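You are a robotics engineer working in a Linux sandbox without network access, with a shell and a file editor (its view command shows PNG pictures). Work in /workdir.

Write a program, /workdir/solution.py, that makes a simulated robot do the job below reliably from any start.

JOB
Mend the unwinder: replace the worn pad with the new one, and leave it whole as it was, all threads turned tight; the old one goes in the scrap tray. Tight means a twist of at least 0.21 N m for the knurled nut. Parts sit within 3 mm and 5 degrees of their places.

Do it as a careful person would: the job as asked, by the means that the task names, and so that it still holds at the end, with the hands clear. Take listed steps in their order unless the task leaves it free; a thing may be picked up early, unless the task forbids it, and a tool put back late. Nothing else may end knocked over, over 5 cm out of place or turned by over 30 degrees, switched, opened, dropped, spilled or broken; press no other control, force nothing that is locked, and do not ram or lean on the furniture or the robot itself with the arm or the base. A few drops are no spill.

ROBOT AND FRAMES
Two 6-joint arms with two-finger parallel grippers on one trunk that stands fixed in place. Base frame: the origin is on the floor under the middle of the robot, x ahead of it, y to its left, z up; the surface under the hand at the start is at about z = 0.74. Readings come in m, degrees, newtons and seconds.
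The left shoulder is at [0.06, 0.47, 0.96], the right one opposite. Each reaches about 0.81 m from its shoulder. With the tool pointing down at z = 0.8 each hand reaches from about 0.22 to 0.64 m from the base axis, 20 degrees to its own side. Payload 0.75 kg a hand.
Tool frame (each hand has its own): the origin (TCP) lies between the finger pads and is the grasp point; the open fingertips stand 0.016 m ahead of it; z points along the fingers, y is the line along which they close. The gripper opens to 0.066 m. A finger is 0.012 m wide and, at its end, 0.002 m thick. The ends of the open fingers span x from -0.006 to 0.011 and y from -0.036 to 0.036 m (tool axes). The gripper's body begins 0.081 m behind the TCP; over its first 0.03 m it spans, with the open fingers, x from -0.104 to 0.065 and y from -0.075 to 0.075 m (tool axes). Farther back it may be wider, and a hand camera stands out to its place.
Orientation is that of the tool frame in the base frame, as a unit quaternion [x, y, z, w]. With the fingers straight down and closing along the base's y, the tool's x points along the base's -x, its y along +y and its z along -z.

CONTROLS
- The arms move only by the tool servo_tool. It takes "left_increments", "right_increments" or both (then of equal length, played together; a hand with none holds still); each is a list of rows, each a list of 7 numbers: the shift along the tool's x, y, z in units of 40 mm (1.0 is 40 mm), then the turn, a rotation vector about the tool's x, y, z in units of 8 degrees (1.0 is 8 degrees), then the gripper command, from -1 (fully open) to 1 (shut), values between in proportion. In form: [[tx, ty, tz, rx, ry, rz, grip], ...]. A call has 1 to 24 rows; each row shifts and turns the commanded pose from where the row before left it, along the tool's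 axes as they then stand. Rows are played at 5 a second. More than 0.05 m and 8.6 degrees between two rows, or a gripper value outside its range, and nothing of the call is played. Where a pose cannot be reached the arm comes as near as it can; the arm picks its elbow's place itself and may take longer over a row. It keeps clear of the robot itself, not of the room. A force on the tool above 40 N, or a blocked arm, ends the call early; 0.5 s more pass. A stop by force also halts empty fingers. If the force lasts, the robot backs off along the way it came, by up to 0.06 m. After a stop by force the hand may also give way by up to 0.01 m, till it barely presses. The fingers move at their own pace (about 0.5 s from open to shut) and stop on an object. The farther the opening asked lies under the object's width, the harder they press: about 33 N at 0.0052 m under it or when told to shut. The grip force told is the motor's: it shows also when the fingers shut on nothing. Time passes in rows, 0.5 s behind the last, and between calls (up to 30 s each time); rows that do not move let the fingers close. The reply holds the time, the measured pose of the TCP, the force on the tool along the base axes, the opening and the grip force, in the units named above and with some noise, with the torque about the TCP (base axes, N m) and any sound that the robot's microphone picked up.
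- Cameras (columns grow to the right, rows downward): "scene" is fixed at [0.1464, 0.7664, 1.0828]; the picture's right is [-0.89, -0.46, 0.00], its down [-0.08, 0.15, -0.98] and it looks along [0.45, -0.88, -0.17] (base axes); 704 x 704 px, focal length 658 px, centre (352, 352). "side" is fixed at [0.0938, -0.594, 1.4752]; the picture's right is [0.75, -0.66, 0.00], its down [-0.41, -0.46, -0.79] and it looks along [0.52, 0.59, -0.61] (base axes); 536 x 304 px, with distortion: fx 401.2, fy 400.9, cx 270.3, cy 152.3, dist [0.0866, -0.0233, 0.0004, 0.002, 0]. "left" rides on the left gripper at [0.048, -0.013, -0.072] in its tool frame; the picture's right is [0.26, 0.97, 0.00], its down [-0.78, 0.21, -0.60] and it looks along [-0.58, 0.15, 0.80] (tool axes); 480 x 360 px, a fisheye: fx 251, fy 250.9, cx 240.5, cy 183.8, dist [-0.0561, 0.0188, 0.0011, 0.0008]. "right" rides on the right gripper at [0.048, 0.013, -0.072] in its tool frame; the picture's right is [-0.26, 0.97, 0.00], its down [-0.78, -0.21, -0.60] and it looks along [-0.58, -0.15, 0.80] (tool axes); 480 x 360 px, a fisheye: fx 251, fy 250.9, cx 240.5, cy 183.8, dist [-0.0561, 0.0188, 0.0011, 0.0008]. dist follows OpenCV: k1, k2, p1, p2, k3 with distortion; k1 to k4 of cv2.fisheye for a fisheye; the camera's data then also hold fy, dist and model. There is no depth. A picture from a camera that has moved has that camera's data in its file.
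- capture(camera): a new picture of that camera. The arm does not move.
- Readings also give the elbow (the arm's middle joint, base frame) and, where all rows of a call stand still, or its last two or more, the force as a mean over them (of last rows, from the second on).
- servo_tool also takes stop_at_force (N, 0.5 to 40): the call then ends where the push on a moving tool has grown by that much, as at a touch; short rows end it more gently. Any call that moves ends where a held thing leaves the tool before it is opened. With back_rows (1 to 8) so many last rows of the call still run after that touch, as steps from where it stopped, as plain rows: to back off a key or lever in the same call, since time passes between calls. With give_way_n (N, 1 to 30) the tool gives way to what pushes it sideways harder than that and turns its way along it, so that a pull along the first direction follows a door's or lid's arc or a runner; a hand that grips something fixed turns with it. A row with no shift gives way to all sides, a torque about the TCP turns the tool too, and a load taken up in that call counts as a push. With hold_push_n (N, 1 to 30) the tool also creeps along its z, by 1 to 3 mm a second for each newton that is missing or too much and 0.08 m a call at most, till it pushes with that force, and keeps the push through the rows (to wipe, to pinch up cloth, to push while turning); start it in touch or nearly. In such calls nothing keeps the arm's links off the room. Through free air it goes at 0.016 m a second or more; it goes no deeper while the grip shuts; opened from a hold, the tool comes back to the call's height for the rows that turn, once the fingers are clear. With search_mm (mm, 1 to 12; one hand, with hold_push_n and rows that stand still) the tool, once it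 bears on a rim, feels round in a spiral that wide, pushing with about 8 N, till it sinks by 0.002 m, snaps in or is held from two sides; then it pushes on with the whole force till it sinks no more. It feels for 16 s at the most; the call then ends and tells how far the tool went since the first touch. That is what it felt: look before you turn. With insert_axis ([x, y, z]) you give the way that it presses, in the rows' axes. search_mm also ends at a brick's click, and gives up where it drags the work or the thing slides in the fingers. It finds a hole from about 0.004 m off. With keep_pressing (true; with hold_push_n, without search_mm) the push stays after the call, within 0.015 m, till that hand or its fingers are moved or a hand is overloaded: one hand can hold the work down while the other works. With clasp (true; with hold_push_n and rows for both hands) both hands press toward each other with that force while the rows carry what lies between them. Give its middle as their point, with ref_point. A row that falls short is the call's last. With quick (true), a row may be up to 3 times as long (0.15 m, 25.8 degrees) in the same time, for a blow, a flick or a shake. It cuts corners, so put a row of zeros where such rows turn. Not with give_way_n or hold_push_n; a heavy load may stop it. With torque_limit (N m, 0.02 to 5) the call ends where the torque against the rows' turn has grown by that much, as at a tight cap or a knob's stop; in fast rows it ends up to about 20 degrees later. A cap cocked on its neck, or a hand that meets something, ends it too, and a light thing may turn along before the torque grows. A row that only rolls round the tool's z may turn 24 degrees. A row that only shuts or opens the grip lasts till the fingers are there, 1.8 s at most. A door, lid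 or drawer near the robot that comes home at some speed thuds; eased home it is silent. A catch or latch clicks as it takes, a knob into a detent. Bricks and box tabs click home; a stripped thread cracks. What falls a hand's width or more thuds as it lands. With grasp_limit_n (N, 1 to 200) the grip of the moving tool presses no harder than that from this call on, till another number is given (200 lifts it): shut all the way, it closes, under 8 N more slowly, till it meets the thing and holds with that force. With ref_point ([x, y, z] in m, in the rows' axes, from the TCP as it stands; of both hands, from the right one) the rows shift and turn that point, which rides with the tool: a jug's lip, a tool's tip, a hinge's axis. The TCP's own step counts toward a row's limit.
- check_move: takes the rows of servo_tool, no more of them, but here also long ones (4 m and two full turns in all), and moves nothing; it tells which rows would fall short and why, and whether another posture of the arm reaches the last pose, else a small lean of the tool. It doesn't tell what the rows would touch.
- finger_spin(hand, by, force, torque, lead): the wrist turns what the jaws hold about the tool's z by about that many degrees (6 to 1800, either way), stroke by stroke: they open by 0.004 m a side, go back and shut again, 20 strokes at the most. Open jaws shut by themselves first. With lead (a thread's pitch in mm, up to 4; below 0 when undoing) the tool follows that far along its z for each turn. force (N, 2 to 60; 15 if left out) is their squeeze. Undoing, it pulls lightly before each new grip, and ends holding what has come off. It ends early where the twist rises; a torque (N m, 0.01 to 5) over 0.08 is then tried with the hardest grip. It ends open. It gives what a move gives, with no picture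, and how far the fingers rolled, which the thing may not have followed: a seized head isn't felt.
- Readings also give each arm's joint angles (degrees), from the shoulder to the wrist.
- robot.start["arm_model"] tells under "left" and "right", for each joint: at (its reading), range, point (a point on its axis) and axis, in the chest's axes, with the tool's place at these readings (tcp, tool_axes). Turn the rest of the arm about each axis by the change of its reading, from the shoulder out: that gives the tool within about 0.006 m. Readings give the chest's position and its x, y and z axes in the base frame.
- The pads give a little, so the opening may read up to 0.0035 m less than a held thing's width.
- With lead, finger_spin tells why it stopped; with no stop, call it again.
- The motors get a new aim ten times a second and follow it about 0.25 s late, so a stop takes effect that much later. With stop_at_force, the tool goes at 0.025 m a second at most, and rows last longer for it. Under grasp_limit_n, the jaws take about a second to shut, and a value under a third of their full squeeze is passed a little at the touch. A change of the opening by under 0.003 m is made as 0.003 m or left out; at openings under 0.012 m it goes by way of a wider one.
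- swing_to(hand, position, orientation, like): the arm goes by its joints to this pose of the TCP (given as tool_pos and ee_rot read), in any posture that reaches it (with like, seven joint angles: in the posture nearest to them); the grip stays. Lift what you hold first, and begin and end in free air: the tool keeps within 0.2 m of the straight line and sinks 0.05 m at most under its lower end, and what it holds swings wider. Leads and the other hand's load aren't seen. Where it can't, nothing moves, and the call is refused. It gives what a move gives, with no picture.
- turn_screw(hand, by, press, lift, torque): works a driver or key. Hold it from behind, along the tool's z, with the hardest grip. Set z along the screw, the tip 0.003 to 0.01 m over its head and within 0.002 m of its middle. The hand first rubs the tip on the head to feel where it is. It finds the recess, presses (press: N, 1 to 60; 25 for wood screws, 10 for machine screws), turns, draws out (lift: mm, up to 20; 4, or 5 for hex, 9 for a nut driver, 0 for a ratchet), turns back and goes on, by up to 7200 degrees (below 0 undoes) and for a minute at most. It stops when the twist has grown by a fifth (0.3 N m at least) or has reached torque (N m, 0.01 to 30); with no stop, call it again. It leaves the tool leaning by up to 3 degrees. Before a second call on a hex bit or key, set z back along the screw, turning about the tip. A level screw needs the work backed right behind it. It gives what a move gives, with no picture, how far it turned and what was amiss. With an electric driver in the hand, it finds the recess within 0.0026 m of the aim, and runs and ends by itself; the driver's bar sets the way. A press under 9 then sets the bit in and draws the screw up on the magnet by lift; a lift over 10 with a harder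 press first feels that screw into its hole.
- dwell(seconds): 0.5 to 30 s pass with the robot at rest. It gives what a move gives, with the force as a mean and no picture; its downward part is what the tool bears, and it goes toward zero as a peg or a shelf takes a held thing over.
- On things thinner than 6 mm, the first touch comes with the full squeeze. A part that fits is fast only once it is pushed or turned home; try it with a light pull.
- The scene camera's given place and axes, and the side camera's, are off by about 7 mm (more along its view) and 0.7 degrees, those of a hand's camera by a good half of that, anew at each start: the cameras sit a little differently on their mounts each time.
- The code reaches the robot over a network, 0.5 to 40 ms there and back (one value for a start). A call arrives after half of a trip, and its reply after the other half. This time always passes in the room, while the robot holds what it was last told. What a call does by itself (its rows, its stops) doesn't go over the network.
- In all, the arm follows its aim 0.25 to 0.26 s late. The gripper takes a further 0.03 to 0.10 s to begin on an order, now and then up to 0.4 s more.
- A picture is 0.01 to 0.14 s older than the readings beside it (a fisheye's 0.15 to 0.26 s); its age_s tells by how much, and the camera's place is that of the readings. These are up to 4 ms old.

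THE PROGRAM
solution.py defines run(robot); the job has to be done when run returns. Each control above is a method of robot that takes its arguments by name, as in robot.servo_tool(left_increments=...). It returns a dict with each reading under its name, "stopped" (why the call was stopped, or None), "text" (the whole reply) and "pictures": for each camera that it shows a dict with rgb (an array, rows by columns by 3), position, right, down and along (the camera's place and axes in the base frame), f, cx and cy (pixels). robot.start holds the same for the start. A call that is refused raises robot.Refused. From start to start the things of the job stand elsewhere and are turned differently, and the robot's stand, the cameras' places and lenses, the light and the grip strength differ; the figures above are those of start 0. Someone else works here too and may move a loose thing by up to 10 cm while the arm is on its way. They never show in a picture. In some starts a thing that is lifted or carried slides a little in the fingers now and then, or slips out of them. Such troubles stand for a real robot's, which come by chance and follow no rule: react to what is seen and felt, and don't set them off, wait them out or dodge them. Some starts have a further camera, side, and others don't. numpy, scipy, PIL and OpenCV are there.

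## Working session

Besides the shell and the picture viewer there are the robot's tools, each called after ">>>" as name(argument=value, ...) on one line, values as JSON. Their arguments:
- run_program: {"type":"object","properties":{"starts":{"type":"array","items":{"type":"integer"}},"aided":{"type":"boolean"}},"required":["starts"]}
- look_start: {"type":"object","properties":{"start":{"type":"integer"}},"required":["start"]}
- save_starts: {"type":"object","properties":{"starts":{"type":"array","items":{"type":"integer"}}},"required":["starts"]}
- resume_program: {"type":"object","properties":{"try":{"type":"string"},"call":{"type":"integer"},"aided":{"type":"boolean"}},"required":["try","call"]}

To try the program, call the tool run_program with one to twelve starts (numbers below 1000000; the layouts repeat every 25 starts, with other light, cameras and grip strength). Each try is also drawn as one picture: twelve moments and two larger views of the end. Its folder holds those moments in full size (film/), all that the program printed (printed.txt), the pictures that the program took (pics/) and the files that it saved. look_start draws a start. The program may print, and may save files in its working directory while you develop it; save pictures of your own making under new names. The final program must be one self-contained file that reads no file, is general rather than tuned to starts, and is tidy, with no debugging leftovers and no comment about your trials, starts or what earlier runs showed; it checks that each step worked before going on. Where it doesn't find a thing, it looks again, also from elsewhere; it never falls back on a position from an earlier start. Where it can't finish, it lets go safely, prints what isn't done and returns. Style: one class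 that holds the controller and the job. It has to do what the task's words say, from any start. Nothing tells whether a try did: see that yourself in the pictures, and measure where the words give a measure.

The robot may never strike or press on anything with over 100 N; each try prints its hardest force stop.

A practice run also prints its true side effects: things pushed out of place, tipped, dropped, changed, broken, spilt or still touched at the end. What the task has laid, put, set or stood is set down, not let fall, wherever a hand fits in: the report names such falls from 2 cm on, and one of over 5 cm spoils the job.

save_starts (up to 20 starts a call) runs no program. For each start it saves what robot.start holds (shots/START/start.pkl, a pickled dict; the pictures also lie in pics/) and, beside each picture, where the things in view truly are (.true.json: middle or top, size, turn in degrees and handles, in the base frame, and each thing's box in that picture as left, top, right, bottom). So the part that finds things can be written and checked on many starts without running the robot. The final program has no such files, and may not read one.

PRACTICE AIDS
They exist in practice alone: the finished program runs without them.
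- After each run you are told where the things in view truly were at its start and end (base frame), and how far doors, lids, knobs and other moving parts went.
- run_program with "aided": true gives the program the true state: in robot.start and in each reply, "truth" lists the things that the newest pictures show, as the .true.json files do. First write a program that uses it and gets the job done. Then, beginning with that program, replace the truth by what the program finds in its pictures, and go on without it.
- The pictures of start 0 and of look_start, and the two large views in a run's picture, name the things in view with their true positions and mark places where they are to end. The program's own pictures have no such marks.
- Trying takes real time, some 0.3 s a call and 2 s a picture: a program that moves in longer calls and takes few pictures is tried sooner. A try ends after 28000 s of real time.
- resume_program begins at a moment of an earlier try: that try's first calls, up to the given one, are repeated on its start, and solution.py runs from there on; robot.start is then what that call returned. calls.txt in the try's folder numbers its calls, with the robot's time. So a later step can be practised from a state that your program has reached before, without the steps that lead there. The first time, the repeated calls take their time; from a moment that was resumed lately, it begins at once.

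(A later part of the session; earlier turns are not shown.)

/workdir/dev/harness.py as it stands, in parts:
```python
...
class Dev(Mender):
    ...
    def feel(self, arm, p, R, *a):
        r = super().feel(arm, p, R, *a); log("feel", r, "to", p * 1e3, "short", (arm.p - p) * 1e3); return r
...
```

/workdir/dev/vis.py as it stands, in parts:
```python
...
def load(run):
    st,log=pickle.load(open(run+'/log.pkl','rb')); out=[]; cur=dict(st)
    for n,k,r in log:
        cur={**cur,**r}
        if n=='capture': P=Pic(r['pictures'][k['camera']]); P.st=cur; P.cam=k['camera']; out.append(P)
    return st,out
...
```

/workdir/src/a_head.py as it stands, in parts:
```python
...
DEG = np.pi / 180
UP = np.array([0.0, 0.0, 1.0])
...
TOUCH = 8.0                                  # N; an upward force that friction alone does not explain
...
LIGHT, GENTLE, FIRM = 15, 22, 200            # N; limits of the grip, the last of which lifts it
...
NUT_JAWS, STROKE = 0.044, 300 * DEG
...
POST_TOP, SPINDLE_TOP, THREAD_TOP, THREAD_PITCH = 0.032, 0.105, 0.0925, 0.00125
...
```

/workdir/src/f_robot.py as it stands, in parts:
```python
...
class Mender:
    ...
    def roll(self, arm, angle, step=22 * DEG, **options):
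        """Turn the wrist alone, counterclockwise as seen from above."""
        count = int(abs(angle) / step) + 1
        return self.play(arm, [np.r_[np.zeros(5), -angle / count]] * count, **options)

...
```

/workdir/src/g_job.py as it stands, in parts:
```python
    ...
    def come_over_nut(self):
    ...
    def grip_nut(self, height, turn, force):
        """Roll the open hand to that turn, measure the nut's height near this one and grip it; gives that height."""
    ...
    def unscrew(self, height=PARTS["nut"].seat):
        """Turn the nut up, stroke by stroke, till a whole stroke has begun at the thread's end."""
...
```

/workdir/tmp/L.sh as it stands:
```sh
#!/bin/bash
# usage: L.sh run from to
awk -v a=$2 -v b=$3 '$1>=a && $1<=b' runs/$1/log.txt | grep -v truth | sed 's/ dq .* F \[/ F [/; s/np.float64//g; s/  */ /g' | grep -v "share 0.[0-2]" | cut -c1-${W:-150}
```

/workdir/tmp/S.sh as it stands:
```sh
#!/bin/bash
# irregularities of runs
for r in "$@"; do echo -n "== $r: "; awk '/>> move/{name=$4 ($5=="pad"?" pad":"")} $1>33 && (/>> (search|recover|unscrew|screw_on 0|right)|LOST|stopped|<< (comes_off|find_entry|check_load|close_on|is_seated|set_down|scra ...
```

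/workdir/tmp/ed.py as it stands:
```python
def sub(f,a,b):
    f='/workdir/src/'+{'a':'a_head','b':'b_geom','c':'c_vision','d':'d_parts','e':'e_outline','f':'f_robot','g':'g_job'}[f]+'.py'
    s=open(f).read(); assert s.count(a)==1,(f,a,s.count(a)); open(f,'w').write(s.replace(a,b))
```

>>> run_program(starts=[76,78,60,61,62,63,64,65,66,67,70,71])

```text
start 76: the program ran to its end; ended at 1029 s after 877 calls; force stops 0; side effects: none; picture: runs/026_start76/film.png
truly, at the start (base frame, m): new pad middle [0.478, 0.11, 0.745], turned -148.0 degrees; reel plate middle [0.497, -0.066, 0.794], turned -105.0 degrees; bonding tape reel middle [0.497, -0.066, 0.797], turned -105.0 degrees; reel cheek middle [0.497, -0.066, 0.816], turned -105.0 degrees; knurled nut middle [0.497, -0.066, 0.832], turned -105.0 degrees; scrap tray top [0.427, -0.409, 0.743], turned -105.0 degrees; scrap tray middle [0.427, -0.409, 0.751], turned -105.0 degrees; leaflet middle [0.689, -0.22, 0.873], turned -97.0 degrees
truly, at the end (base frame, m): new pad middle [0.496, -0.066, 0.777], turned 174.0 degrees; reel plate middle [0.497, -0.065, 0.794], turned -104.0 degrees; bonding tape reel middle [0.497, -0.065, 0.797], turned -105.0 degrees; reel cheek middle [0.497, -0.066, 0.816], turned -105.0 degrees; knurled nut middle [0.497, -0.066, 0.832], turned 39.0 degrees; worn pad middle [0.426, -0.412, 0.748], turned -138.0 degrees; scrap tray top [0.428, -0.412, 0.743], turned -105.0 degrees; scrap tray middle [0.428, -0.412, 0.751], turned -105.0 degrees; leaflet middle [0.689, -0.22, 0.873], turned -97.0 degrees
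The unwinder is mended.

start 78: the program ran to its end; ended at 990 s after 860 calls; force stops 0; side effects: none; picture: runs/026_start78/film.png
truly, at the start (base frame, m): new pad middle [0.396, 0.279, 0.745], turned 96.0 degrees; reel plate middle [0.542, 0.14, 0.794], turned -78.0 degrees; bonding tape reel middle [0.542, 0.14, 0.797], turned -78.0 degrees; reel cheek middle [0.542, 0.14, 0.816], turned -78.0 degrees; knurled nut middle [0.542, 0.14, 0.832], turned -78.0 degrees; worn pad middle [0.542, 0.14, 0.777], turned -78.0 degrees; scrap tray top [0.637, -0.197, 0.743], turned -78.0 degrees; scrap tray middle [0.637, -0.197, 0.751], turned -78.0 degrees
truly, at the end (base frame, m): new pad middle [0.542, 0.14, 0.777], turned 93.0 degrees; reel plate middle [0.542, 0.14, 0.794], turned -78.0 degrees; bonding tape reel middle [0.543, 0.139, 0.797], turned -78.0 degrees; reel cheek middle [0.542, 0.14, 0.816], turned -80.0 degrees; knurled nut middle [0.542, 0.14, 0.832], turned 25.0 degrees; worn pad middle [0.635, -0.198, 0.748], turned -136.0 degrees; scrap tray top [0.639, -0.195, 0.743], turned -78.0 degrees
The unwinder is mended.

start 60: the program ran to its end; ended at 820 s after 707 calls; force stops 0; side effects: none; picture: runs/026_start60/film.png
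truly, at the start (base frame, m): new pad middle [0.424, 0.212, 0.745], turned -82.0 degrees; reel plate middle [0.467, 0.109, 0.794], turned -80.0 degrees; bonding tape reel middle [0.467, 0.109, 0.797], turned -80.0 degrees; reel cheek middle [0.467, 0.109, 0.816], turned -80.0 degrees; knurled nut middle [0.467, 0.109, 0.832], turned -80.0 degrees; worn pad middle [0.467, 0.109, 0.777], turned -80.0 degrees; scrap tray top [0.551, -0.231, 0.743], turned -80.0 degrees; scrap tray middle [0.551, -0.231, 0.751], turned -80.0 degrees
truly, at the end (base frame, m): new pad middle [0.467, 0.109, 0.777], turned -88.0 degrees; reel plate middle [0.467, 0.11, 0.794], turned -81.0 degrees; bonding tape reel middle [0.467, 0.109, 0.797], turned -82.0 degrees; reel cheek middle [0.467, 0.11, 0.816], turned -83.0 degrees; knurled nut middle [0.467, 0.109, 0.832], turned 63.0 degrees; worn pad middle [0.559, -0.237, 0.748], turned -167.0 degrees; scrap tray top [0.554, -0.237, 0.743], turned -80.0 degrees; scrap tray middle [0.554, -0.237, 0.751], turned -80.0 degrees
The unwinder is mended.

start 61: the program ran to its end; ended at 840 s after 727 calls; force stops 0; side effects: none; picture: runs/026_start61/film.png
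truly, at the start (base frame, m): new pad middle [0.402, 0.332, 0.745], turned -151.0 degrees; reel plate middle [0.471, 0.085, 0.794], turned -79.0 degrees; bonding tape reel middle [0.471, 0.085, 0.797], turned -79.0 degrees; reel cheek middle [0.471, 0.085, 0.816], turned -79.0 degrees; knurled nut middle [0.471, 0.085, 0.832], turned -79.0 degrees; scrap tray top [0.555, -0.256, 0.743], turned -79.0 degrees
truly, at the end (base frame, m): new pad middle [0.471, 0.084, 0.777], turned 139.0 degrees; reel plate middle [0.471, 0.085, 0.794], turned -137.0 degrees; bonding tape reel middle [0.471, 0.084, 0.797], turned -81.0 degrees; reel cheek middle [0.471, 0.084, 0.816], turned -83.0 degrees; knurled nut middle [0.471, 0.085, 0.832], turned -119.0 degrees; worn pad middle [0.56, -0.255, 0.748], turned -142.0 degrees; scrap tray top [0.557, -0.256, 0.743], turned -79.0 degrees; scrap tray middle [0.557, -0.256, 0.751], turned -79.0 degrees
The unwinder is mended.

start 62: the program ran to its end; ended at 846 s after 749 calls; force stops 0; side effects: none; picture: runs/026_start62/film.png
truly, at the start (base frame, m): new pad middle [0.426, 0.245, 0.745], turned -38.0 degrees; reel plate middle [0.497, 0.104, 0.794], turned -85.0 degrees; bonding tape reel middle [0.497, 0.104, 0.797], turned -85.0 degrees; reel cheek middle [0.497, 0.104, 0.816], turned -85.0 degrees; knurled nut middle [0.497, 0.104, 0.832], turned -85.0 degrees; scrap tray top [0.547, -0.243, 0.743], turned -85.0 degrees
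truly, at the end (base frame, m): new pad middle [0.497, 0.104, 0.777], turned -47.0 degrees; reel plate middle [0.497, 0.103, 0.794], turned -85.0 degrees; bonding tape reel middle [0.498, 0.103, 0.797], turned -86.0 degrees; reel cheek middle [0.497, 0.103, 0.816], turned -87.0 degrees; knurled nut middle [0.497, 0.104, 0.832], turned 4.0 degrees; worn pad middle [0.551, -0.243, 0.748], turned -151.0 degrees; scrap tray top [0.549, -0.242, 0.743], turned -85.0 degrees; scrap tray middle [0.549, -0.242, 0.751], turned -85.0 degrees
The unwinder is mended.

start 63: the program ran to its end; ended at 947 s after 835 calls; force stops 0; side effects: none; picture: runs/026_start63/film.png
truly, at the start (base frame, m): new pad middle [0.507, 0.181, 0.745], turned 72.0 degrees; reel plate middle [0.509, 0.089, 0.794], turned -75.0 degrees; bonding tape reel middle [0.509, 0.089, 0.797], turned -75.0 degrees; reel cheek middle [0.509, 0.089, 0.816], turned -75.0 degrees; knurled nut middle [0.509, 0.089, 0.832], turned -75.0 degrees; scrap tray top [0.617, -0.245, 0.743], turned -75.0 degrees
truly, at the end (base frame, m): new pad middle [0.51, 0.089, 0.777], turned 80.0 degrees; reel plate middle [0.509, 0.089, 0.794], turned -101.0 degrees; bonding tape reel middle [0.509, 0.088, 0.797], turned -81.0 degrees; reel cheek middle [0.509, 0.089, 0.816], turned -83.0 degrees; knurled nut middle [0.509, 0.089, 0.832], turned 77.0 degrees; worn pad middle [0.625, -0.247, 0.748], turned -149.0 degrees; scrap tray top [0.621, -0.25, 0.743], turned -75.0 degrees; scrap tray middle [0.621, -0.25, 0.751], turned -75.0 degrees
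The unwinder is mended.

start 64: the program ran to its end; ended at 824 s after 732 calls; force stops 0; side effects: none; picture: runs/026_start64/film.png
truly, at the start (base frame, m): new pad middle [0.397, 0.252, 0.745], turned 80.0 degrees; reel plate middle [0.506, 0.163, 0.794], turned -77.0 degrees; bonding tape reel middle [0.506, 0.163, 0.797], turned -77.0 degrees; reel cheek middle [0.506, 0.163, 0.816], turned -77.0 degrees; knurled nut middle [0.506, 0.163, 0.832], turned -77.0 degrees; worn pad middle [0.506, 0.163, 0.777], turned -77.0 degrees; scrap tray top [0.601, -0.175, 0.743], turned -77.0 degrees; scrap tray middle [0.601, -0.175, 0.751], turned -77.0 degrees
truly, at the end (base frame, m): new pad middle [0.506, 0.163, 0.777], turned 73.0 degrees; reel plate middle [0.505, 0.162, 0.794], turned -79.0 degrees; bonding tape reel middle [0.506, 0.162, 0.797], turned -79.0 degrees; reel cheek middle [0.506, 0.162, 0.816], turned -84.0 degrees; knurled nut middle [0.506, 0.163, 0.832], turned 126.0 degrees; worn pad middle [0.607, -0.173, 0.748], turned -142.0 degrees; scrap tray top [0.605, -0.173, 0.743], turned -77.0 degrees
The unwinder is mended.

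start 65: the program ran to its end; ended at 801 s after 705 calls; force stops 0; side effects: none; picture: runs/026_start65/film.png
truly, at the start (base frame, m): new pad middle [0.539, 0.246, 0.745], turned -61.0 degrees; reel plate middle [0.529, 0.127, 0.794], turned -86.0 degrees; bonding tape reel middle [0.529, 0.127, 0.797], turned -86.0 degrees; reel cheek middle [0.529, 0.127, 0.816], turned -86.0 degrees; knurled nut middle [0.529, 0.127, 0.832], turned -86.0 degrees; scrap tray top [0.575, -0.221, 0.743], turned -86.0 degrees; scrap tray middle [0.575, -0.221, 0.751], turned -86.0 degrees; leaflet middle [0.722, 0.221, 0.873], turned -96.0 degrees
truly, at the end (base frame, m): new pad middle [0.53, 0.127, 0.777], turned -80.0 degrees; reel plate middle [0.529, 0.127, 0.794], turned -83.0 degrees; bonding tape reel middle [0.53, 0.127, 0.797], turned -84.0 degrees; reel cheek middle [0.529, 0.127, 0.816], turned -86.0 degrees; knurled nut middle [0.529, 0.127, 0.832], turned 142.0 degrees; worn pad middle [0.577, -0.221, 0.748], turned -136.0 degrees; scrap tray top [0.576, -0.221, 0.743], turned -86.0 degrees; scrap tray middle [0.576, -0.221, 0.751], turned -86.0 degrees
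The unwinder is mended.

start 66: the program ran to its end; ended at 830 s after 745 calls; force stops 0; side effects: none; picture: runs/026_start66/film.png
truly, at the start (base frame, m): new pad middle [0.422, 0.26, 0.745], turned -71.0 degrees; reel plate middle [0.506, 0.172, 0.794], turned -82.0 degrees; bonding tape reel middle [0.506, 0.172, 0.797], turned -82.0 degrees; reel cheek middle [0.506, 0.172, 0.816], turned -82.0 degrees; knurled nut middle [0.506, 0.172, 0.832], turned -82.0 degrees; scrap tray top [0.571, -0.173, 0.743], turned -82.0 degrees; scrap tray middle [0.571, -0.173, 0.751], turned -82.0 degrees
truly, at the end (base frame, m): new pad middle [0.506, 0.171, 0.777], turned -78.0 degrees; reel plate middle [0.506, 0.171, 0.794], turned -81.0 degrees; bonding tape reel middle [0.506, 0.17, 0.797], turned -83.0 degrees; reel cheek middle [0.506, 0.171, 0.816], turned -83.0 degrees; knurled nut middle [0.506, 0.172, 0.832], turned 82.0 degrees; worn pad middle [0.574, -0.173, 0.748], turned -144.0 degrees; scrap tray top [0.572, -0.173, 0.743], turned -82.0 degrees; scrap tray middle [0.572, -0.173, 0.751], turned -82.0 degrees
The unwinder is mended.

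start 67: the program ran to its end; ended at 839 s after 718 calls; force stops 0; side effects: none; picture: runs/026_start67/film.png
truly, at the start (base frame, m): new pad middle [0.463, 0.209, 0.745], turned -83.0 degrees; reel plate middle [0.49, 0.087, 0.794], turned -85.0 degrees; bonding tape reel middle [0.49, 0.087, 0.797], turned -85.0 degrees; reel cheek middle [0.49, 0.087, 0.816], turned -85.0 degrees; knurled nut middle [0.49, 0.087, 0.832], turned -85.0 degrees; worn pad middle [0.49, 0.087, 0.777], turned -85.0 degrees; scrap tray top [0.543, -0.259, 0.743], turned -85.0 degrees; scrap tray middle [0.543, -0.259, 0.751], turned -85.0 degrees
truly, at the end (base frame, m): new pad middle [0.49, 0.087, 0.777], turned -88.0 degrees; reel plate middle [0.49, 0.087, 0.794], turned -85.0 degrees; bonding tape reel middle [0.491, 0.086, 0.797], turned -86.0 degrees; reel cheek middle [0.49, 0.087, 0.816], turned -88.0 degrees; knurled nut middle [0.49, 0.087, 0.832], turned 73.0 degrees; worn pad middle [0.547, -0.259, 0.748], turned -136.0 degrees; scrap tray top [0.546, -0.258, 0.743], turned -85.0 degrees; scrap tray middle [0.546, -0.258, 0.751], turned -85.0 degrees
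The unwinder is mended.

start 70: the program ran to its end; ended at 806 s after 691 calls; force stops 0; side effects: none; picture: runs/026_start70/film.png
truly, at the start (base frame, m): new pad middle [0.597, 0.176, 0.745], turned -167.0 degrees; reel plate middle [0.489, 0.147, 0.794], turned -80.0 degrees; bonding tape reel middle [0.489, 0.147, 0.797], turned -80.0 degrees; reel cheek middle [0.489, 0.147, 0.816], turned -80.0 degrees; knurled nut middle [0.489, 0.147, 0.832], turned -80.0 degrees; scrap tray top [0.571, -0.194, 0.743], turned -80.0 degrees
truly, at the end (base frame, m): new pad middle [0.489, 0.146, 0.777], turned -165.0 degrees; reel plate middle [0.489, 0.147, 0.794], turned -81.0 degrees; bonding tape reel middle [0.49, 0.146, 0.797], turned -82.0 degrees; reel cheek middle [0.489, 0.146, 0.816], turned -84.0 degrees; knurled nut middle [0.489, 0.147, 0.832], turned 83.0 degrees; worn pad middle [0.579, -0.193, 0.748], turned -145.0 degrees; scrap tray top [0.573, -0.193, 0.743], turned -79.0 degrees; scrap tray middle [0.573, -0.193, 0.751], turned -79.0 degrees
The unwinder is mended.

start 71: the program ran to its end; ended at 768 s after 677 calls; force stops 0; side effects: none; picture: runs/026_start71/film.png
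truly, at the start (base frame, m): new pad middle [0.531, 0.321, 0.745], turned -142.0 degrees; reel plate middle [0.538, 0.203, 0.794], turned -83.0 degrees; bonding tape reel middle [0.538, 0.203, 0.797], turned -83.0 degrees; reel cheek middle [0.538, 0.203, 0.816], turned -83.0 degrees; knurled nut middle [0.538, 0.203, 0.832], turned -83.0 degrees; scrap tray top [0.602, -0.142, 0.743], turned -83.0 degrees
truly, at the end (base frame, m): new pad middle [0.538, 0.203, 0.777], turned -153.0 degrees; reel plate middle [0.538, 0.203, 0.794], turned -78.0 degrees; bonding tape reel middle [0.539, 0.203, 0.797], turned -82.0 degrees; reel cheek middle [0.539, 0.203, 0.816], turned -83.0 degrees; knurled nut middle [0.538, 0.203, 0.832], turned 134.0 degrees; worn pad middle [0.604, -0.15, 0.748], turned -138.0 degrees; scrap tray top [0.605, -0.146, 0.743], turned -83.0 degrees
The unwinder is mended.
```

```bash
cd /workdir; cp -r src bak/src_026; tmp/S.sh runs/026_* | cut -c1-1800
```

```text
== runs/026_start60: [nut] 562 find_entry False;[nut] 701 END t=820; twist: G 28 31 33 28 28 17 10 26 32 26 32 37 37 43 45 
== runs/026_start61: [nut] 720 END t=840; twist: G 29 30 33 39 40 41 46 
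== runs/026_start62: [worn pad] 349 comes_off False;[nut] 742 END t=846; twist: G 35 40 37 43 37 46 
== runs/026_start63: [] 72 settle False calls 12 err [ 0.68 -0.14 -2.72] [ 0.37 -0.06 0.18];[] 94 settle False calls 9 err [-0.2 1.58 -8.47] [ 0.43 0.18 -0.04];[nut] 138 comes_off False;[nut] 160 unscrew 0.09125 t=201;[worn pad] 438 close_on False;[worn pad] 443 search worn pad t=510;[nut] 684 find_entry False;[nut] 827 END t=946; twist: G 12 27 28 32 31 31 40 39 40 41 45 
== runs/026_start64: [new pad] 383 search new pad t=446;[nut] 587 find_entry False;[nut] 724 END t=824; twist: G 35 34 36 40 43 41 
== runs/026_start65: [nut] 699 END t=802; twist: G 23 26 35 30 29 31 31 35 41 41 48 
== runs/026_start66: [nut] 739 END t=830; twist: G 12 22 23 31 29 34 40 35 38 43 44 
== runs/026_start67: [worn pad] 314 check_load False;[cheek] 532 settle False calls 12 err [-0.65 0.72 0.44] [ 0.64 0.55 -0.11];[nut] 578 find_entry False;[nut] 712 END t=839; twist: G 19 3 18 32 32 36 31 33 36 40 43 45 
== runs/026_start70: [worn pad] 342 settle False calls 12 err [1.01 0.17 0.8 ] [-0.4 -0.03 -0.15];[nut] 685 END t=806; twist: G 26 28 29 30 31 31 33 43 39 41 
== runs/026_start71: [reel] 203 check_load False;[nut] 671 END t=768; twist: G 27 32 39 37 47 
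== runs/026_start76: [] 40 settle False calls 5 err [ 0.92 1.37 10.65] [ 0.84 -0.75 -0.15];[nut] 133 comes_off False;[nut] 159 settle False calls 12 err [-3.61 -2.12 -7.67] [-0.95 1.27 0.08];[nut] 166 unscrew 0.09125 t=215;[nut] 189 settle False calls 4 err [-1.74 -0.5 -8.28] [-0.17 0.33 0.17];[nut] 207 settle False calls 12 err [-0.69 -1.42 -6.56] [-0.18 0.27 -0.15];[nut] 709 settle False calls 12 err [-1.15 0.7 -1.54] [-0.19 0.39 0. ];[nut] 751 settle False calls 11 err [ 0.4 2.77 13.29] [ 0.41 -0.52 0.38];[nut] 778 settle False calls 12 err [-2.78 -2.64 -9.52] [-0.85 0.53 0.14];[nut] 871 END t=1029; twist: G 23 28 31 35 29 34 35 37 38 39 45 40 
== runs/026_start78: [nut] 167 check_load False;[new pad] 434 settle False calls 12 err [-0.62 0.31 -1.77] [-0.1 0.41 0.42];[nut] 610 check_load False;[nut] 628 slip_on False;[nut] 658 find_entry False;[nut] 671 find_entry False;[nut] 686 find_entry False;[nut] 698 find_entry False;[nut] 714 find_entry False;[nut] 852 END t=990; twist: G 28 22 13 17 35 37 37 41 40 43 
```

View /workdir/runs/026_start63/film.png

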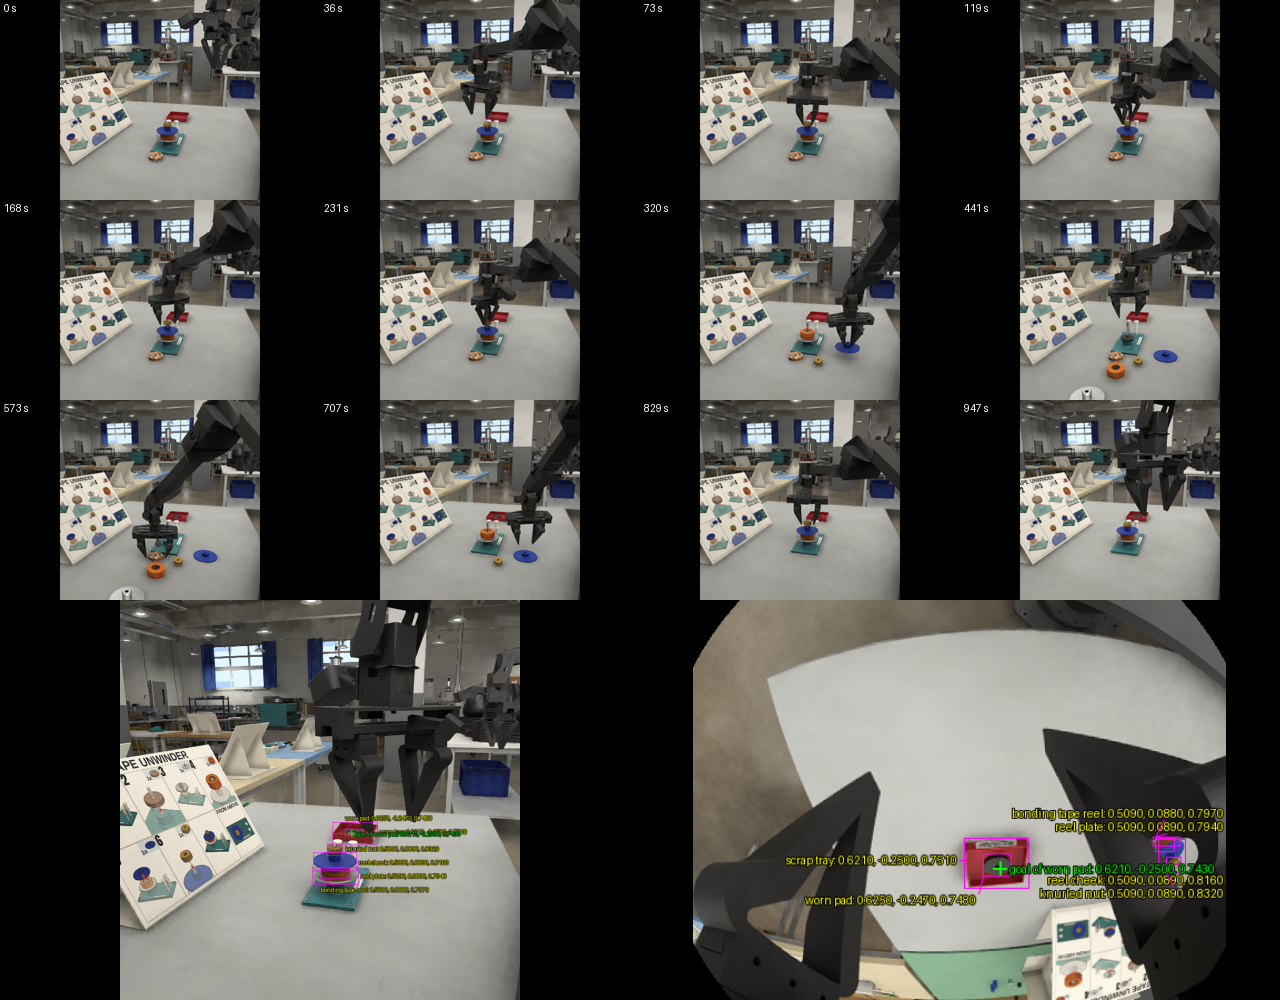

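```bash
cd /workdir && W=170 tmp/L.sh 026_start63 128 140; echo; W=170 tmp/L.sh 026_start76 122 135; echo; W=170 tmp/L.sh 026_start62 312 352 | grep -v fit
```

```text
128 press p [508.38 99.18 863.02] moved [-1.03 1.75 -6.58] lag [-0.93 1.74 -1.22] F [-2.2, 2.1, 0.5]
129 press p [509.16 98.23 861.04] moved [ 0.78 -0.94 -1.99] lag [-0.05 0.78 2.15] F [-9.3, 8.7, 1.4]
130 press p [507.03 96.93 854.92] moved [-2.13 -1.31 -6.11] lag [-2.09 -0.54 1.4 ] F [-2.0, 1.6, 2.5]
130 feel True to [509.11 97.47 853.52] short [-2.09 -0.54 1.4 ]
131 settle True calls 1 err [-0.45 -0.14 1.36] [-0.48 -0.36 0.53]
132 jaws left p [508.58 97.33 853.79] z [ 9.57 -7.99 -55.92] q [40.33 44.75 61.19 1.34 59.9 1.01] F [-4.3, 3.3, 0.2] T [-0.1, -0.11, -0.01] op 0.0283 32.6
132 << close_on True
132 >> comes_off left t=169
133 press p [508.34 97.76 854.3 ] moved [-0.24 0.43 0.51] lag [-0.24 0.43 -5.66] F [4.2, -3.0, -15.9]
134 feel False to [508.58 97.33 872.29] short [ -0.21 0.21 -18.16]
135 press p [508.26 97.75 854.33] moved [-0.11 0.21 0.2 ] lag [-0.18 0.28 -5.85] F [3.4, -2.7, -18.1]
136 feel False to [508.58 97.33 872.29] short [ -0.32 0.1 -18.19]
137 press p [508.57 97.51 853.98] moved [ 0.3 0.07 -0.11] lag [0.14 0.13 0.54] F [15.5, -12.9, -1.8]
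138 press p [508.47 97.35 853.89] moved [-0.1 -0.16 -0.09] lag [-0.11 0.02 1.1 ] F [-7.3, 6.8, -0.1]
138 feel True to [508.58 97.33 852.79] short [-0.11 0.02 1.1 ]
138 << comes_off False
139 jaws left p [508.1 96.83 853.89] z [ 9.43 -8.07 -55.94] q [40.35 44.77 61.12 1.51 60.01 1.09] F [0.0, -0.2, 2.6] T [0.03, -0.08, 0.01] op 0.0564 0.0
140 glide l [508.1 96.83 888.89] err [0.67 1.21 0.13] [0.45 0.21 0.08] F [0.9, 0.1, -4.3]
140 >> screw_on t=177

122 press p [495.8 -65.88 865.3 ] moved [ 0.42 -0.54 -4.81] lag [ 0.36 -0.45 0.96] F [1.7, 0.8, 3.8]
123 press p [495.57 -66.63 858.81] moved [-0.23 -0.75 -6.49] lag [ 0.07 -1.12 0.23] F [-0.1, 0.6, 3.2]
124 press p [496.13 -66.71 852.49] moved [ 0.57 -0.08 -6.32] lag [ 0.57 -1.11 -0.31] F [2.0, 1.2, 3.5]
124 feel True to [495.56 -65.6 852.81] short [ 0.57 -1.11 -0.31]
126 settle True calls 2 err [-0.06 -0.23 1.2 ] [-0.29 -0.04 0.18]
127 jaws right p [495.17 -64.86 853.3 ] z [ 8.78 7.9 -56.07] q [43.29 47.94 55.68 -0.82 63.58 1.19] F [-0.6, 0.1, -0.2] T [-0.14, 0.21, 0.0] op 0.029 32.8
127 << close_on True
127 >> comes_off right t=170
128 press p [494.48 -65.16 853.89] moved [-0.69 -0.3 0.59] lag [-0.69 -0.3 -5.58] F [-7.3, -5.8, -17.0]
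129 feel False to [495.17 -64.86 871.8 ] short [ -0.16 -0.3 -18. ]
130 press p [494.28 -65.52 854.83] moved [-0.72 -0.36 1.02] lag [-0.78 -0.46 -4.98] F [-9.5, -8.9, -16.7]
131 feel False to [495.17 -64.86 871.8 ] short [ -0.53 -0.79 -17.29]
132 press p [494.67 -65.53 854.49] moved [ 0.03 0.12 -0.02] lag [-0.23 -0.28 1.08] F [5.1, 4.5, 1.7]
133 press p [494.81 -65.51 854.38] moved [ 0.14 0.03 -0.11] lag [-0.36 -0.65 2.07] F [-8.5, -6.8, 7.7]
133 feel True to [495.17 -64.86 852.3 ] short [-0.36 -0.65 2.07]
133 << comes_off False
134 jaws right p [494.52 -65.22 854.47] z [ 8.78 7.79 -56.08] q [43.34 47.74 55.8 -0.93 63.72 1.39] F [-1.3, -0.1, -0.5] T [0.05, -0.16, -0.03] op 0.0559 0.1
135 glide r [494.52 -65.22 889.47] err [-1.23 -0.56 -3.48] [-0.5 0.58 -0. ] F [0.8, 0.7, -5.0]
135 >> screw_on t=179

312 glide l [495.39 105.3 888. ] err [-0.28 -1.56 0.9 ] [-0.03 0.37 0.19] F [-10.4, 8.6, -0.8]
313 glide l [495.39 105.3 868. ] err [ 0.27 -1.9 2.88] [-0.36 -0.41 -0.67] F [1.5, -1.7, 3.4]
313 settle True calls 1 err [ 0.27 -1.9 2.88] [-0.36 -0.41 -0.67]
315 >> close_on left worn pad [494.35 105.39 772.4 ] -0.6971427764744015 0.20943951023931956 t=365
316 glide l [495.28 104.61 804.92] err [-0.56 1.45 -1.8 ] [-0.11 -0.02 0.48] F [-0.9, 1.1, 3.0]
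316 settle True calls 1 err [-0.56 1.45 -1.8 ] [-0.11 -0.02 0.48]
317 press p [494.5 105.38 797.78] moved [-0.22 -0.69 -5.35] lag [-0.5 0.04 0.26] F [-9.0, 7.2, 2.9]
318 press p [494.02 107.23 789.5 ] moved [-0.49 1.85 -8.28] lag [-1.27 2.62 -2.42] F [-5.8, 6.2, 2.8]
318 feel True to [495.28 104.61 791.92] short [-1.27 2.62 -2.42]
321 settle True calls 3 err [ 0.12 -0.38 1.4 ] [ 0.61 0.19 -0.82]
322 jaws left p [495.61 104.44 792.32] z [ 8.84 -7.18 -56.15] q [38.74 47.17 69.08 3.39 52.08 -5.92] F [0.9, -0.6, -0.6] T [0.07, -0.06, -0.02] op 0.0495 19.2
322 << close_on True
322 >> comes_off left t=373
323 press p [495.73 104.67 796.81] moved [0.12 0.23 4.49] lag [ 0.12 0.23 -1.58] F [8.7, -6.2, -6.3]
324 press p [495.57 105.06 799.9 ] moved [-0.16 0.39 3.09] lag [-0.04 0.62 -4.57] F [5.3, -3.5, -9.2]
325 press p [495.43 104.99 801.24] moved [-0.14 -0.07 1.34] lag [-0.18 0.55 -9.31] F [8.9, -6.6, -12.3]
326 feel False to [495.61 104.44 871.32] short [ -0.08 0.51 -70.36]
327 press p [495.5 105.14 801.29] moved [-0.03 0.19 0.33] lag [-0.04 0.23 -5.53] F [7.3, -5.3, -8.2]
328 press p [495.66 105.18 803.89] moved [0.17 0.04 2.6 ] lag [ 0.12 0.31 -8.8 ] F [8.7, -6.8, -12.9]
329 feel False to [495.61 104.44 871.32] short [ -0.01 0.44 -65.33]
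330 press p [495.37 104.91 805.98] moved [-0.22 0.03 -0. ] lag [-0.22 0.07 -5.94] F [16.5, -11.9, -5.7]
331 press p [495.45 105.51 806.81] moved [0.07 0.6 0.83] lag [ -0.15 0.7 -11.05] F [9.1, -7.0, -13.2]
332 feel False to [495.61 104.44 871.32] short [ 0.45 -0.05 -63.29]
333 press p [495.43 104.83 807.99] moved [-0.64 0.44 -0.04] lag [-0.59 0.43 -5.79] F [4.7, -4.4, -5.7]
334 press p [495.31 105.11 809.54] moved [-0.12 0.28 1.56] lag [-0.67 0.71 -9.99] F [6.2, -4.9, -10.7]
335 press p [495.65 104.39 820.13] moved [ 0.34 -0.71 10.58] lag [-0.29 -0.01 -5.16] F [7.2, -4.8, -4.9]
336 press p [495.48 105.29 820.89] moved [-0.17 0.9 0.77] lag [ -0.41 0.88 -10.15] F [8.4, -7.2, -12.0]
337 feel False to [495.61 104.44 871.32] short [ -0. 0.68 -51.01]
338 press p [495.39 105.23 820.42] moved [-0.22 0.11 0.11] lag [-0.22 0.18 -5.56] F [20.1, -16.3, -7.0]
339 press p [495.25 105.31 821.39] moved [-0.14 0.08 0.97] lag [ -0.36 0.34 -10.26] F [10.0, -7.7, -14.0]
340 feel False to [495.61 104.44 871.32] short [ -0.21 0.92 -50. ]
341 press p [495.33 105.32 821.48] moved [-0.07 -0.05 0.16] lag [-0.1 0.07 -6.09] F [14.2, -12.8, -6.6]
342 press p [495.26 105.43 824.15] moved [-0.08 0.11 2.67] lag [-0.2 0.29 -9.67] F [6.6, -4.7, -12.2]
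343 feel False to [495.61 104.44 871.32] short [ -0.23 0.88 -47.06]
344 press p [495.21 105.33 815.6 ] moved [-0.17 0.01 -8.66] lag [-0.22 0.19 -2.07] F [4.5, -3.2, 4.7]
345 press p [495.38 104.86 808.58] moved [ 0.17 -0.47 -7.02] lag [-0.1 -0.11 -2.5 ] F [-1.6, 1.4, 2.7]
346 press p [495.25 105.18 803.65] moved [-0.13 0.31 -4.93] lag [-0.27 0.38 -0.85] F [2.7, -1.7, 4.6]
347 press p [495.18 105.33 795.36] moved [-0.07 0.15 -8.29] lag [-0.38 0.71 -2.55] F [1.8, -0.9, 4.3]
348 press p [495.42 105.1 792.45] moved [ 0.24 -0.23 -2.91] lag [-0.19 0.65 1.13] F [-0.5, 0.9, 9.4]
349 feel False to [495.61 104.44 791.32] short [-0.17 0.68 1.23]
349 << comes_off False
350 jaws left p [495.07 105. 792.51] z [ 8.6 -6.97 -56.22] q [38.74 47.2 68.94 3.39 52.53 -5.68] F [1.2, -0.5, 0.1] T [-0.07, -0.19, 0.0] op 0.066 0.0
351 glide l [495.07 105. 827.51] err [-2.42 1.63 -7.94] [0.7 0.68 0.31] F [0.7, -0.7, -6.1]
351 << pull_off None
351 >> pull_off worn pad t=400
352 jaws left p [492.65 106.63 819.58] z [ 7.97 -6.23 -56.39] q [38.83 44.74 67.91 3.19 57. -5.22] F [0.5, -0.8, -6.3] T [-0.16, -0.14, 0.06] op 0.066 0.1
```

```bash
cd /workdir && for r in runs/026_*; do echo -n "$r: "; awk '/>> comes_off/{f=1;n=0;m=0} f&&/ feel False/{n++} f&&/press/{z=$NF; gsub(/\]/,"",z); if(-z>m)m=-z} /<< comes_off/{f=0; printf "%d(%d) ", n,m}' $r/log.txt; echo; done
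```

```text
runs/026_start60: 0(8) 0(6) 0(6) 0(7) 0(7) 
runs/026_start61: 0(7) 0(7) 0(7) 0(9) 0(7) 
runs/026_start62: 0(9) 0(7) 0(6) 0(8) 7(14) 0(11) 
runs/026_start63: 2(18) 0(6) 0(6) 0(6) 0(7) 0(7) 
runs/026_start64: 0(7) 0(6) 0(7) 0(7) 0(10) 
runs/026_start65: 0(6) 0(6) 0(7) 0(8) 0(7) 
runs/026_start66: 0(6) 0(6) 0(6) 0(8) 0(7) 
runs/026_start67: 0(8) 0(7) 0(6) 0(9) 0(11) 
runs/026_start70: 0(7) 0(8) 0(6) 0(7) 0(9) 
runs/026_start71: 0(6) 0(6) 0(6) 0(7) 0(6) 
runs/026_start76: 2(17) 0(6) 0(6) 0(7) 0(9) 0(7) 
runs/026_start78: 0(5) 0(6) 0(6) 0(8) 1(12) 
```

```bash
cd /workdir && for r in runs/026_* runs/025_*; do echo -n "$r: "; awk '/>> unscrew/{printf " U "} />> screw_on/{printf " S "} />> tighten/{printf " T "} /<< grip_nut/{printf "%.1f ", $4*1000}' $r/log.txt; echo; done
```

```text
runs/026_start60:  U 85.0 85.0 86.4 87.5 87.9 89.4 90.3 91.3 92.2  S 92.2 91.1 90.2 88.8 88.1 87.7 85.9 85.4  T 85.0 
runs/026_start61:  U 85.0 85.0 85.7 86.8 88.0 89.0 90.2 90.9 90.8 91.4 91.1 90.8  S 91.8 90.4 89.8 88.7 87.7 86.3 85.7 85.0  T 86.0 
runs/026_start62:  U 85.0 85.0 86.0 87.1 88.3 89.3 90.4 91.7 91.6 92.1  S 91.6 91.6 90.7 89.8 88.6 87.7 86.7 85.7  T 86.3 
runs/026_start63:  U 85.5 86.4 87.7 88.2 89.4 91.0 91.9  S 91.8  U 90.9 92.0 92.5  S 92.1 91.2 90.4 89.7 88.6 87.4 86.3 85.0  T 85.0 
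runs/026_start64:  U 85.0 85.9 86.6 87.9 89.3 90.1 91.1 92.2  S 91.8 91.6 90.6 89.9 88.6 87.4 86.7 85.7  T 85.0 
runs/026_start65:  U 85.0 86.4 87.1 88.4 89.3 89.9 91.2 92.5  S 91.8 91.4 90.5 89.4 88.0 87.5 86.6 85.4  T 85.0 
runs/026_start66:  U 85.0 85.2 86.3 87.2 88.2 89.4 90.6 91.3 92.5  S 92.4 91.8 91.1 89.8 89.1 87.7 87.3 86.0  T 85.5 
runs/026_start67:  U 85.0 85.5 86.4 87.8 89.1 89.5 90.9 91.5 92.3  S 91.7 91.8 90.7 89.1 88.2 86.8 86.2 85.2  T 85.9 
runs/026_start70:  U 85.0 85.3 86.4 87.6 88.8 89.9 90.8 91.5 92.0  S 92.3 91.8 90.5 89.2 88.4 87.1 86.2 85.1  T 85.7 
runs/026_start71:  U 85.0 86.7 87.5 88.6 89.4 90.7 91.4 92.5  S 91.8 92.0 90.8 90.4 89.0 88.1 86.8 85.9  T 85.2 
runs/026_start76:  U 85.0 86.3 87.0 88.3 89.1 90.1 92.1  S 92.5  U 90.1 92.3 92.5  S 91.9 92.4 91.3 90.3 89.7 88.6 87.4 86.6  T 87.2 
runs/026_start78:  U 85.0 85.8 86.7 87.3 89.0 89.6 90.9 91.8 91.6 91.9  S 92.2 91.3 90.3 90.1 89.0 88.1 86.8 86.0  T 85.3 
runs/025_start43:  U 85.0 85.0 85.9 86.9 87.9 89.1 90.2 91.2 92.4  S 90.8 90.3 89.1 88.1 86.9 86.3 85.3 85.0  T 85.9 
runs/025_start44:  U 85.0 85.5 86.8 87.7 88.8 89.9 90.3 91.2 92.1  S 92.4 91.2 90.6 89.8 88.3 87.7 87.0 85.9  T 85.1 
runs/025_start45:  U 85.0 85.5 86.6 87.8 88.7 89.5 91.4 91.9  S 91.8 91.7 90.8 89.6 88.5 87.6 86.6 85.7  T 86.4 
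runs/025_start47:  U 85.0 85.0 85.2 86.5 87.5 88.6 89.6 90.3 90.8 91.2 90.3 90.7  S 91.5 90.4 89.0 88.0 87.2 86.4 85.1 85.0  T 85.5 
runs/025_start48:  U 85.0 85.2 86.3 87.0 88.1 88.9 90.1 91.1 91.0 91.3 92.0  S 90.6 90.9 89.8 88.3 87.5 86.8 85.5 85.0  T 86.8 
runs/025_start49:  U 85.0 85.1 85.9 87.2 88.0 89.2 90.5 91.3 91.6 91.9  S 91.8 91.0 90.2 89.5 88.4 87.7 86.4 85.5  T 85.8 
runs/025_start51:  U 85.0 85.9 86.5 88.4 89.1 90.9 91.3 92.5  S 92.5 92.5 92.5 92.2 90.7 91.1 89.9 88.5 88.2 87.3 87.5 87.6  T 86.4 
runs/025_start52:  U 85.0 85.7 87.0 87.6 89.3 89.7 91.1 91.9 92.4  S 92.5 92.1 91.0 90.4 89.1 88.3 87.0 86.0  T 85.0 
runs/025_start53:  U 85.0 85.4 85.9 87.3 88.4 88.5 90.7 91.2 92.5  S 92.1 91.8 90.6 89.9 88.7 87.2 86.6 85.3  T 86.0 
runs/025_start54:  U 85.0 85.3 86.6 87.5 88.6 89.5 90.5 91.5 91.4 91.9  S 92.3 91.9 90.6 89.6 88.8 87.8 86.7 86.1  T 85.9 
runs/025_start56:  U 85.0 85.9 87.5 87.9 89.1 89.6 91.4 91.6 92.2  S 91.5 91.0 89.6 89.1 88.2 87.2 86.3 85.0  T 85.0 
runs/025_start59:  U 85.0 85.9 86.6 88.0 88.7 90.3 90.8 91.8 92.5  S 92.0 91.6 90.7 89.7 88.8 87.5 86.0 85.6  T 85.3 
```

```bash
cd /workdir && PYTHONPATH=tmp python3 - <<'EOF'
from ed import sub
sub('a','''NUT_JAWS, STROKE = 0.044, 300 * DEG
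''','''NUT_JAWS, STROKE = 0.044, 300 * DEG
PULLS = (12, 12, 16, 20, 24, 24, 24)         # N as read; ever firmer pulls on a part that binds on the spindle
''')
sub('a','''# The twist to reach''','''STROKE_RISE = THREAD_PITCH * STROKE / (2 * np.pi)
# The twist to reach''')
sub('g','''        for _ in range(2 if arm.load.name == "nut" else 6):
            self.feel(arm, free + 0.006 * UP, R, 1.5 * TOUCH)
''','''        for pull in PULLS[:2] if arm.load.name == "nut" else PULLS:
            self.feel(arm, free + 0.006 * UP, R, pull)
''')
sub('g','self.unscrew(THREAD_TOP - THREAD_PITCH)','self.unscrew(THREAD_TOP - 2 * THREAD_PITCH)')
sub('g','''        self.come_over_nut()
        for stroke_number in range(12):
            height = self.grip_nut(height, -STROKE / 2, FIRM)
            self.roll(self.worker, STROKE)
            if stroke_number > 1 and height > THREAD_TOP - THREAD_PITCH / 2:
                break
            height += THREAD_PITCH * STROKE / (2 * np.pi)
''','''        needed = (THREAD_TOP - height) / STROKE_RISE
        self.come_over_nut()
        for strokes in range(1, 13):
            height = self.grip_nut(height, -STROKE / 2, FIRM)
            self.roll(self.worker, STROKE)
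            if strokes > needed and height > THREAD_TOP - THREAD_PITCH / 2:
                break
            height += STROKE_RISE
''')
sub('g','height -= THREAD_PITCH * STROKE / (2 * np.pi)','height -= STROKE_RISE')
EOF
grep -l LOST runs/*/log.txt | while read f; do echo "== $f"; grep -n -E "LOST" $f | cut -c1-140; done; ls -d runs/0{1[5-9],2}*_* | wc -l
```

```text
== runs/018_start0/log.txt
679:600 LOST stopped in row 2 (right hand): the held thing left the tool; the commanded pose is now the measured one | clock: 758.0 / left_t
== runs/018_start1/log.txt
331:262 LOST stopped in row 6 (right hand): the held thing left the tool; the commanded pose is now the measured one | clock: 274.0 / left_t
== runs/019_start0/log.txt
785:638 LOST stopped in row 6 (left hand): the held thing left the tool; the commanded pose is now the measured one | clock: 745.0 / left_to
== runs/019_start3/log.txt
785:581 LOST stopped in row 4 (left hand): the held thing left the tool; the commanded pose is now the measured one | clock: 706.9 / left_to
== runs/021_start13/log.txt
591:461 LOST stopped in row 8 (left hand): the held thing left the tool; the commanded pose is now the measured one | clock: 549.8 / left_to
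== runs/021_start20/log.txt
143:117 LOST stopped in row 5 (left hand): the held thing left the tool; the commanded pose is now the measured one | clock: 161.9 / left_to
== runs/025_start43/log.txt
150:129 LOST stopped in row 5 (left hand): the held thing left the tool; the commanded pose is now the measured one | clock: 178.4 / left_to
== runs/025_start49/log.txt
205:187 LOST stopped in row 8 (left hand): the force on the tool passed its limit at 51 N (the readings are from after the stop); the comman
== runs/025_start59/log.txt
263:197 LOST stopped in row 8 (left hand): the held thing left the tool; the commanded pose is now the measured one | clock: 248.1 / left_to
61
```

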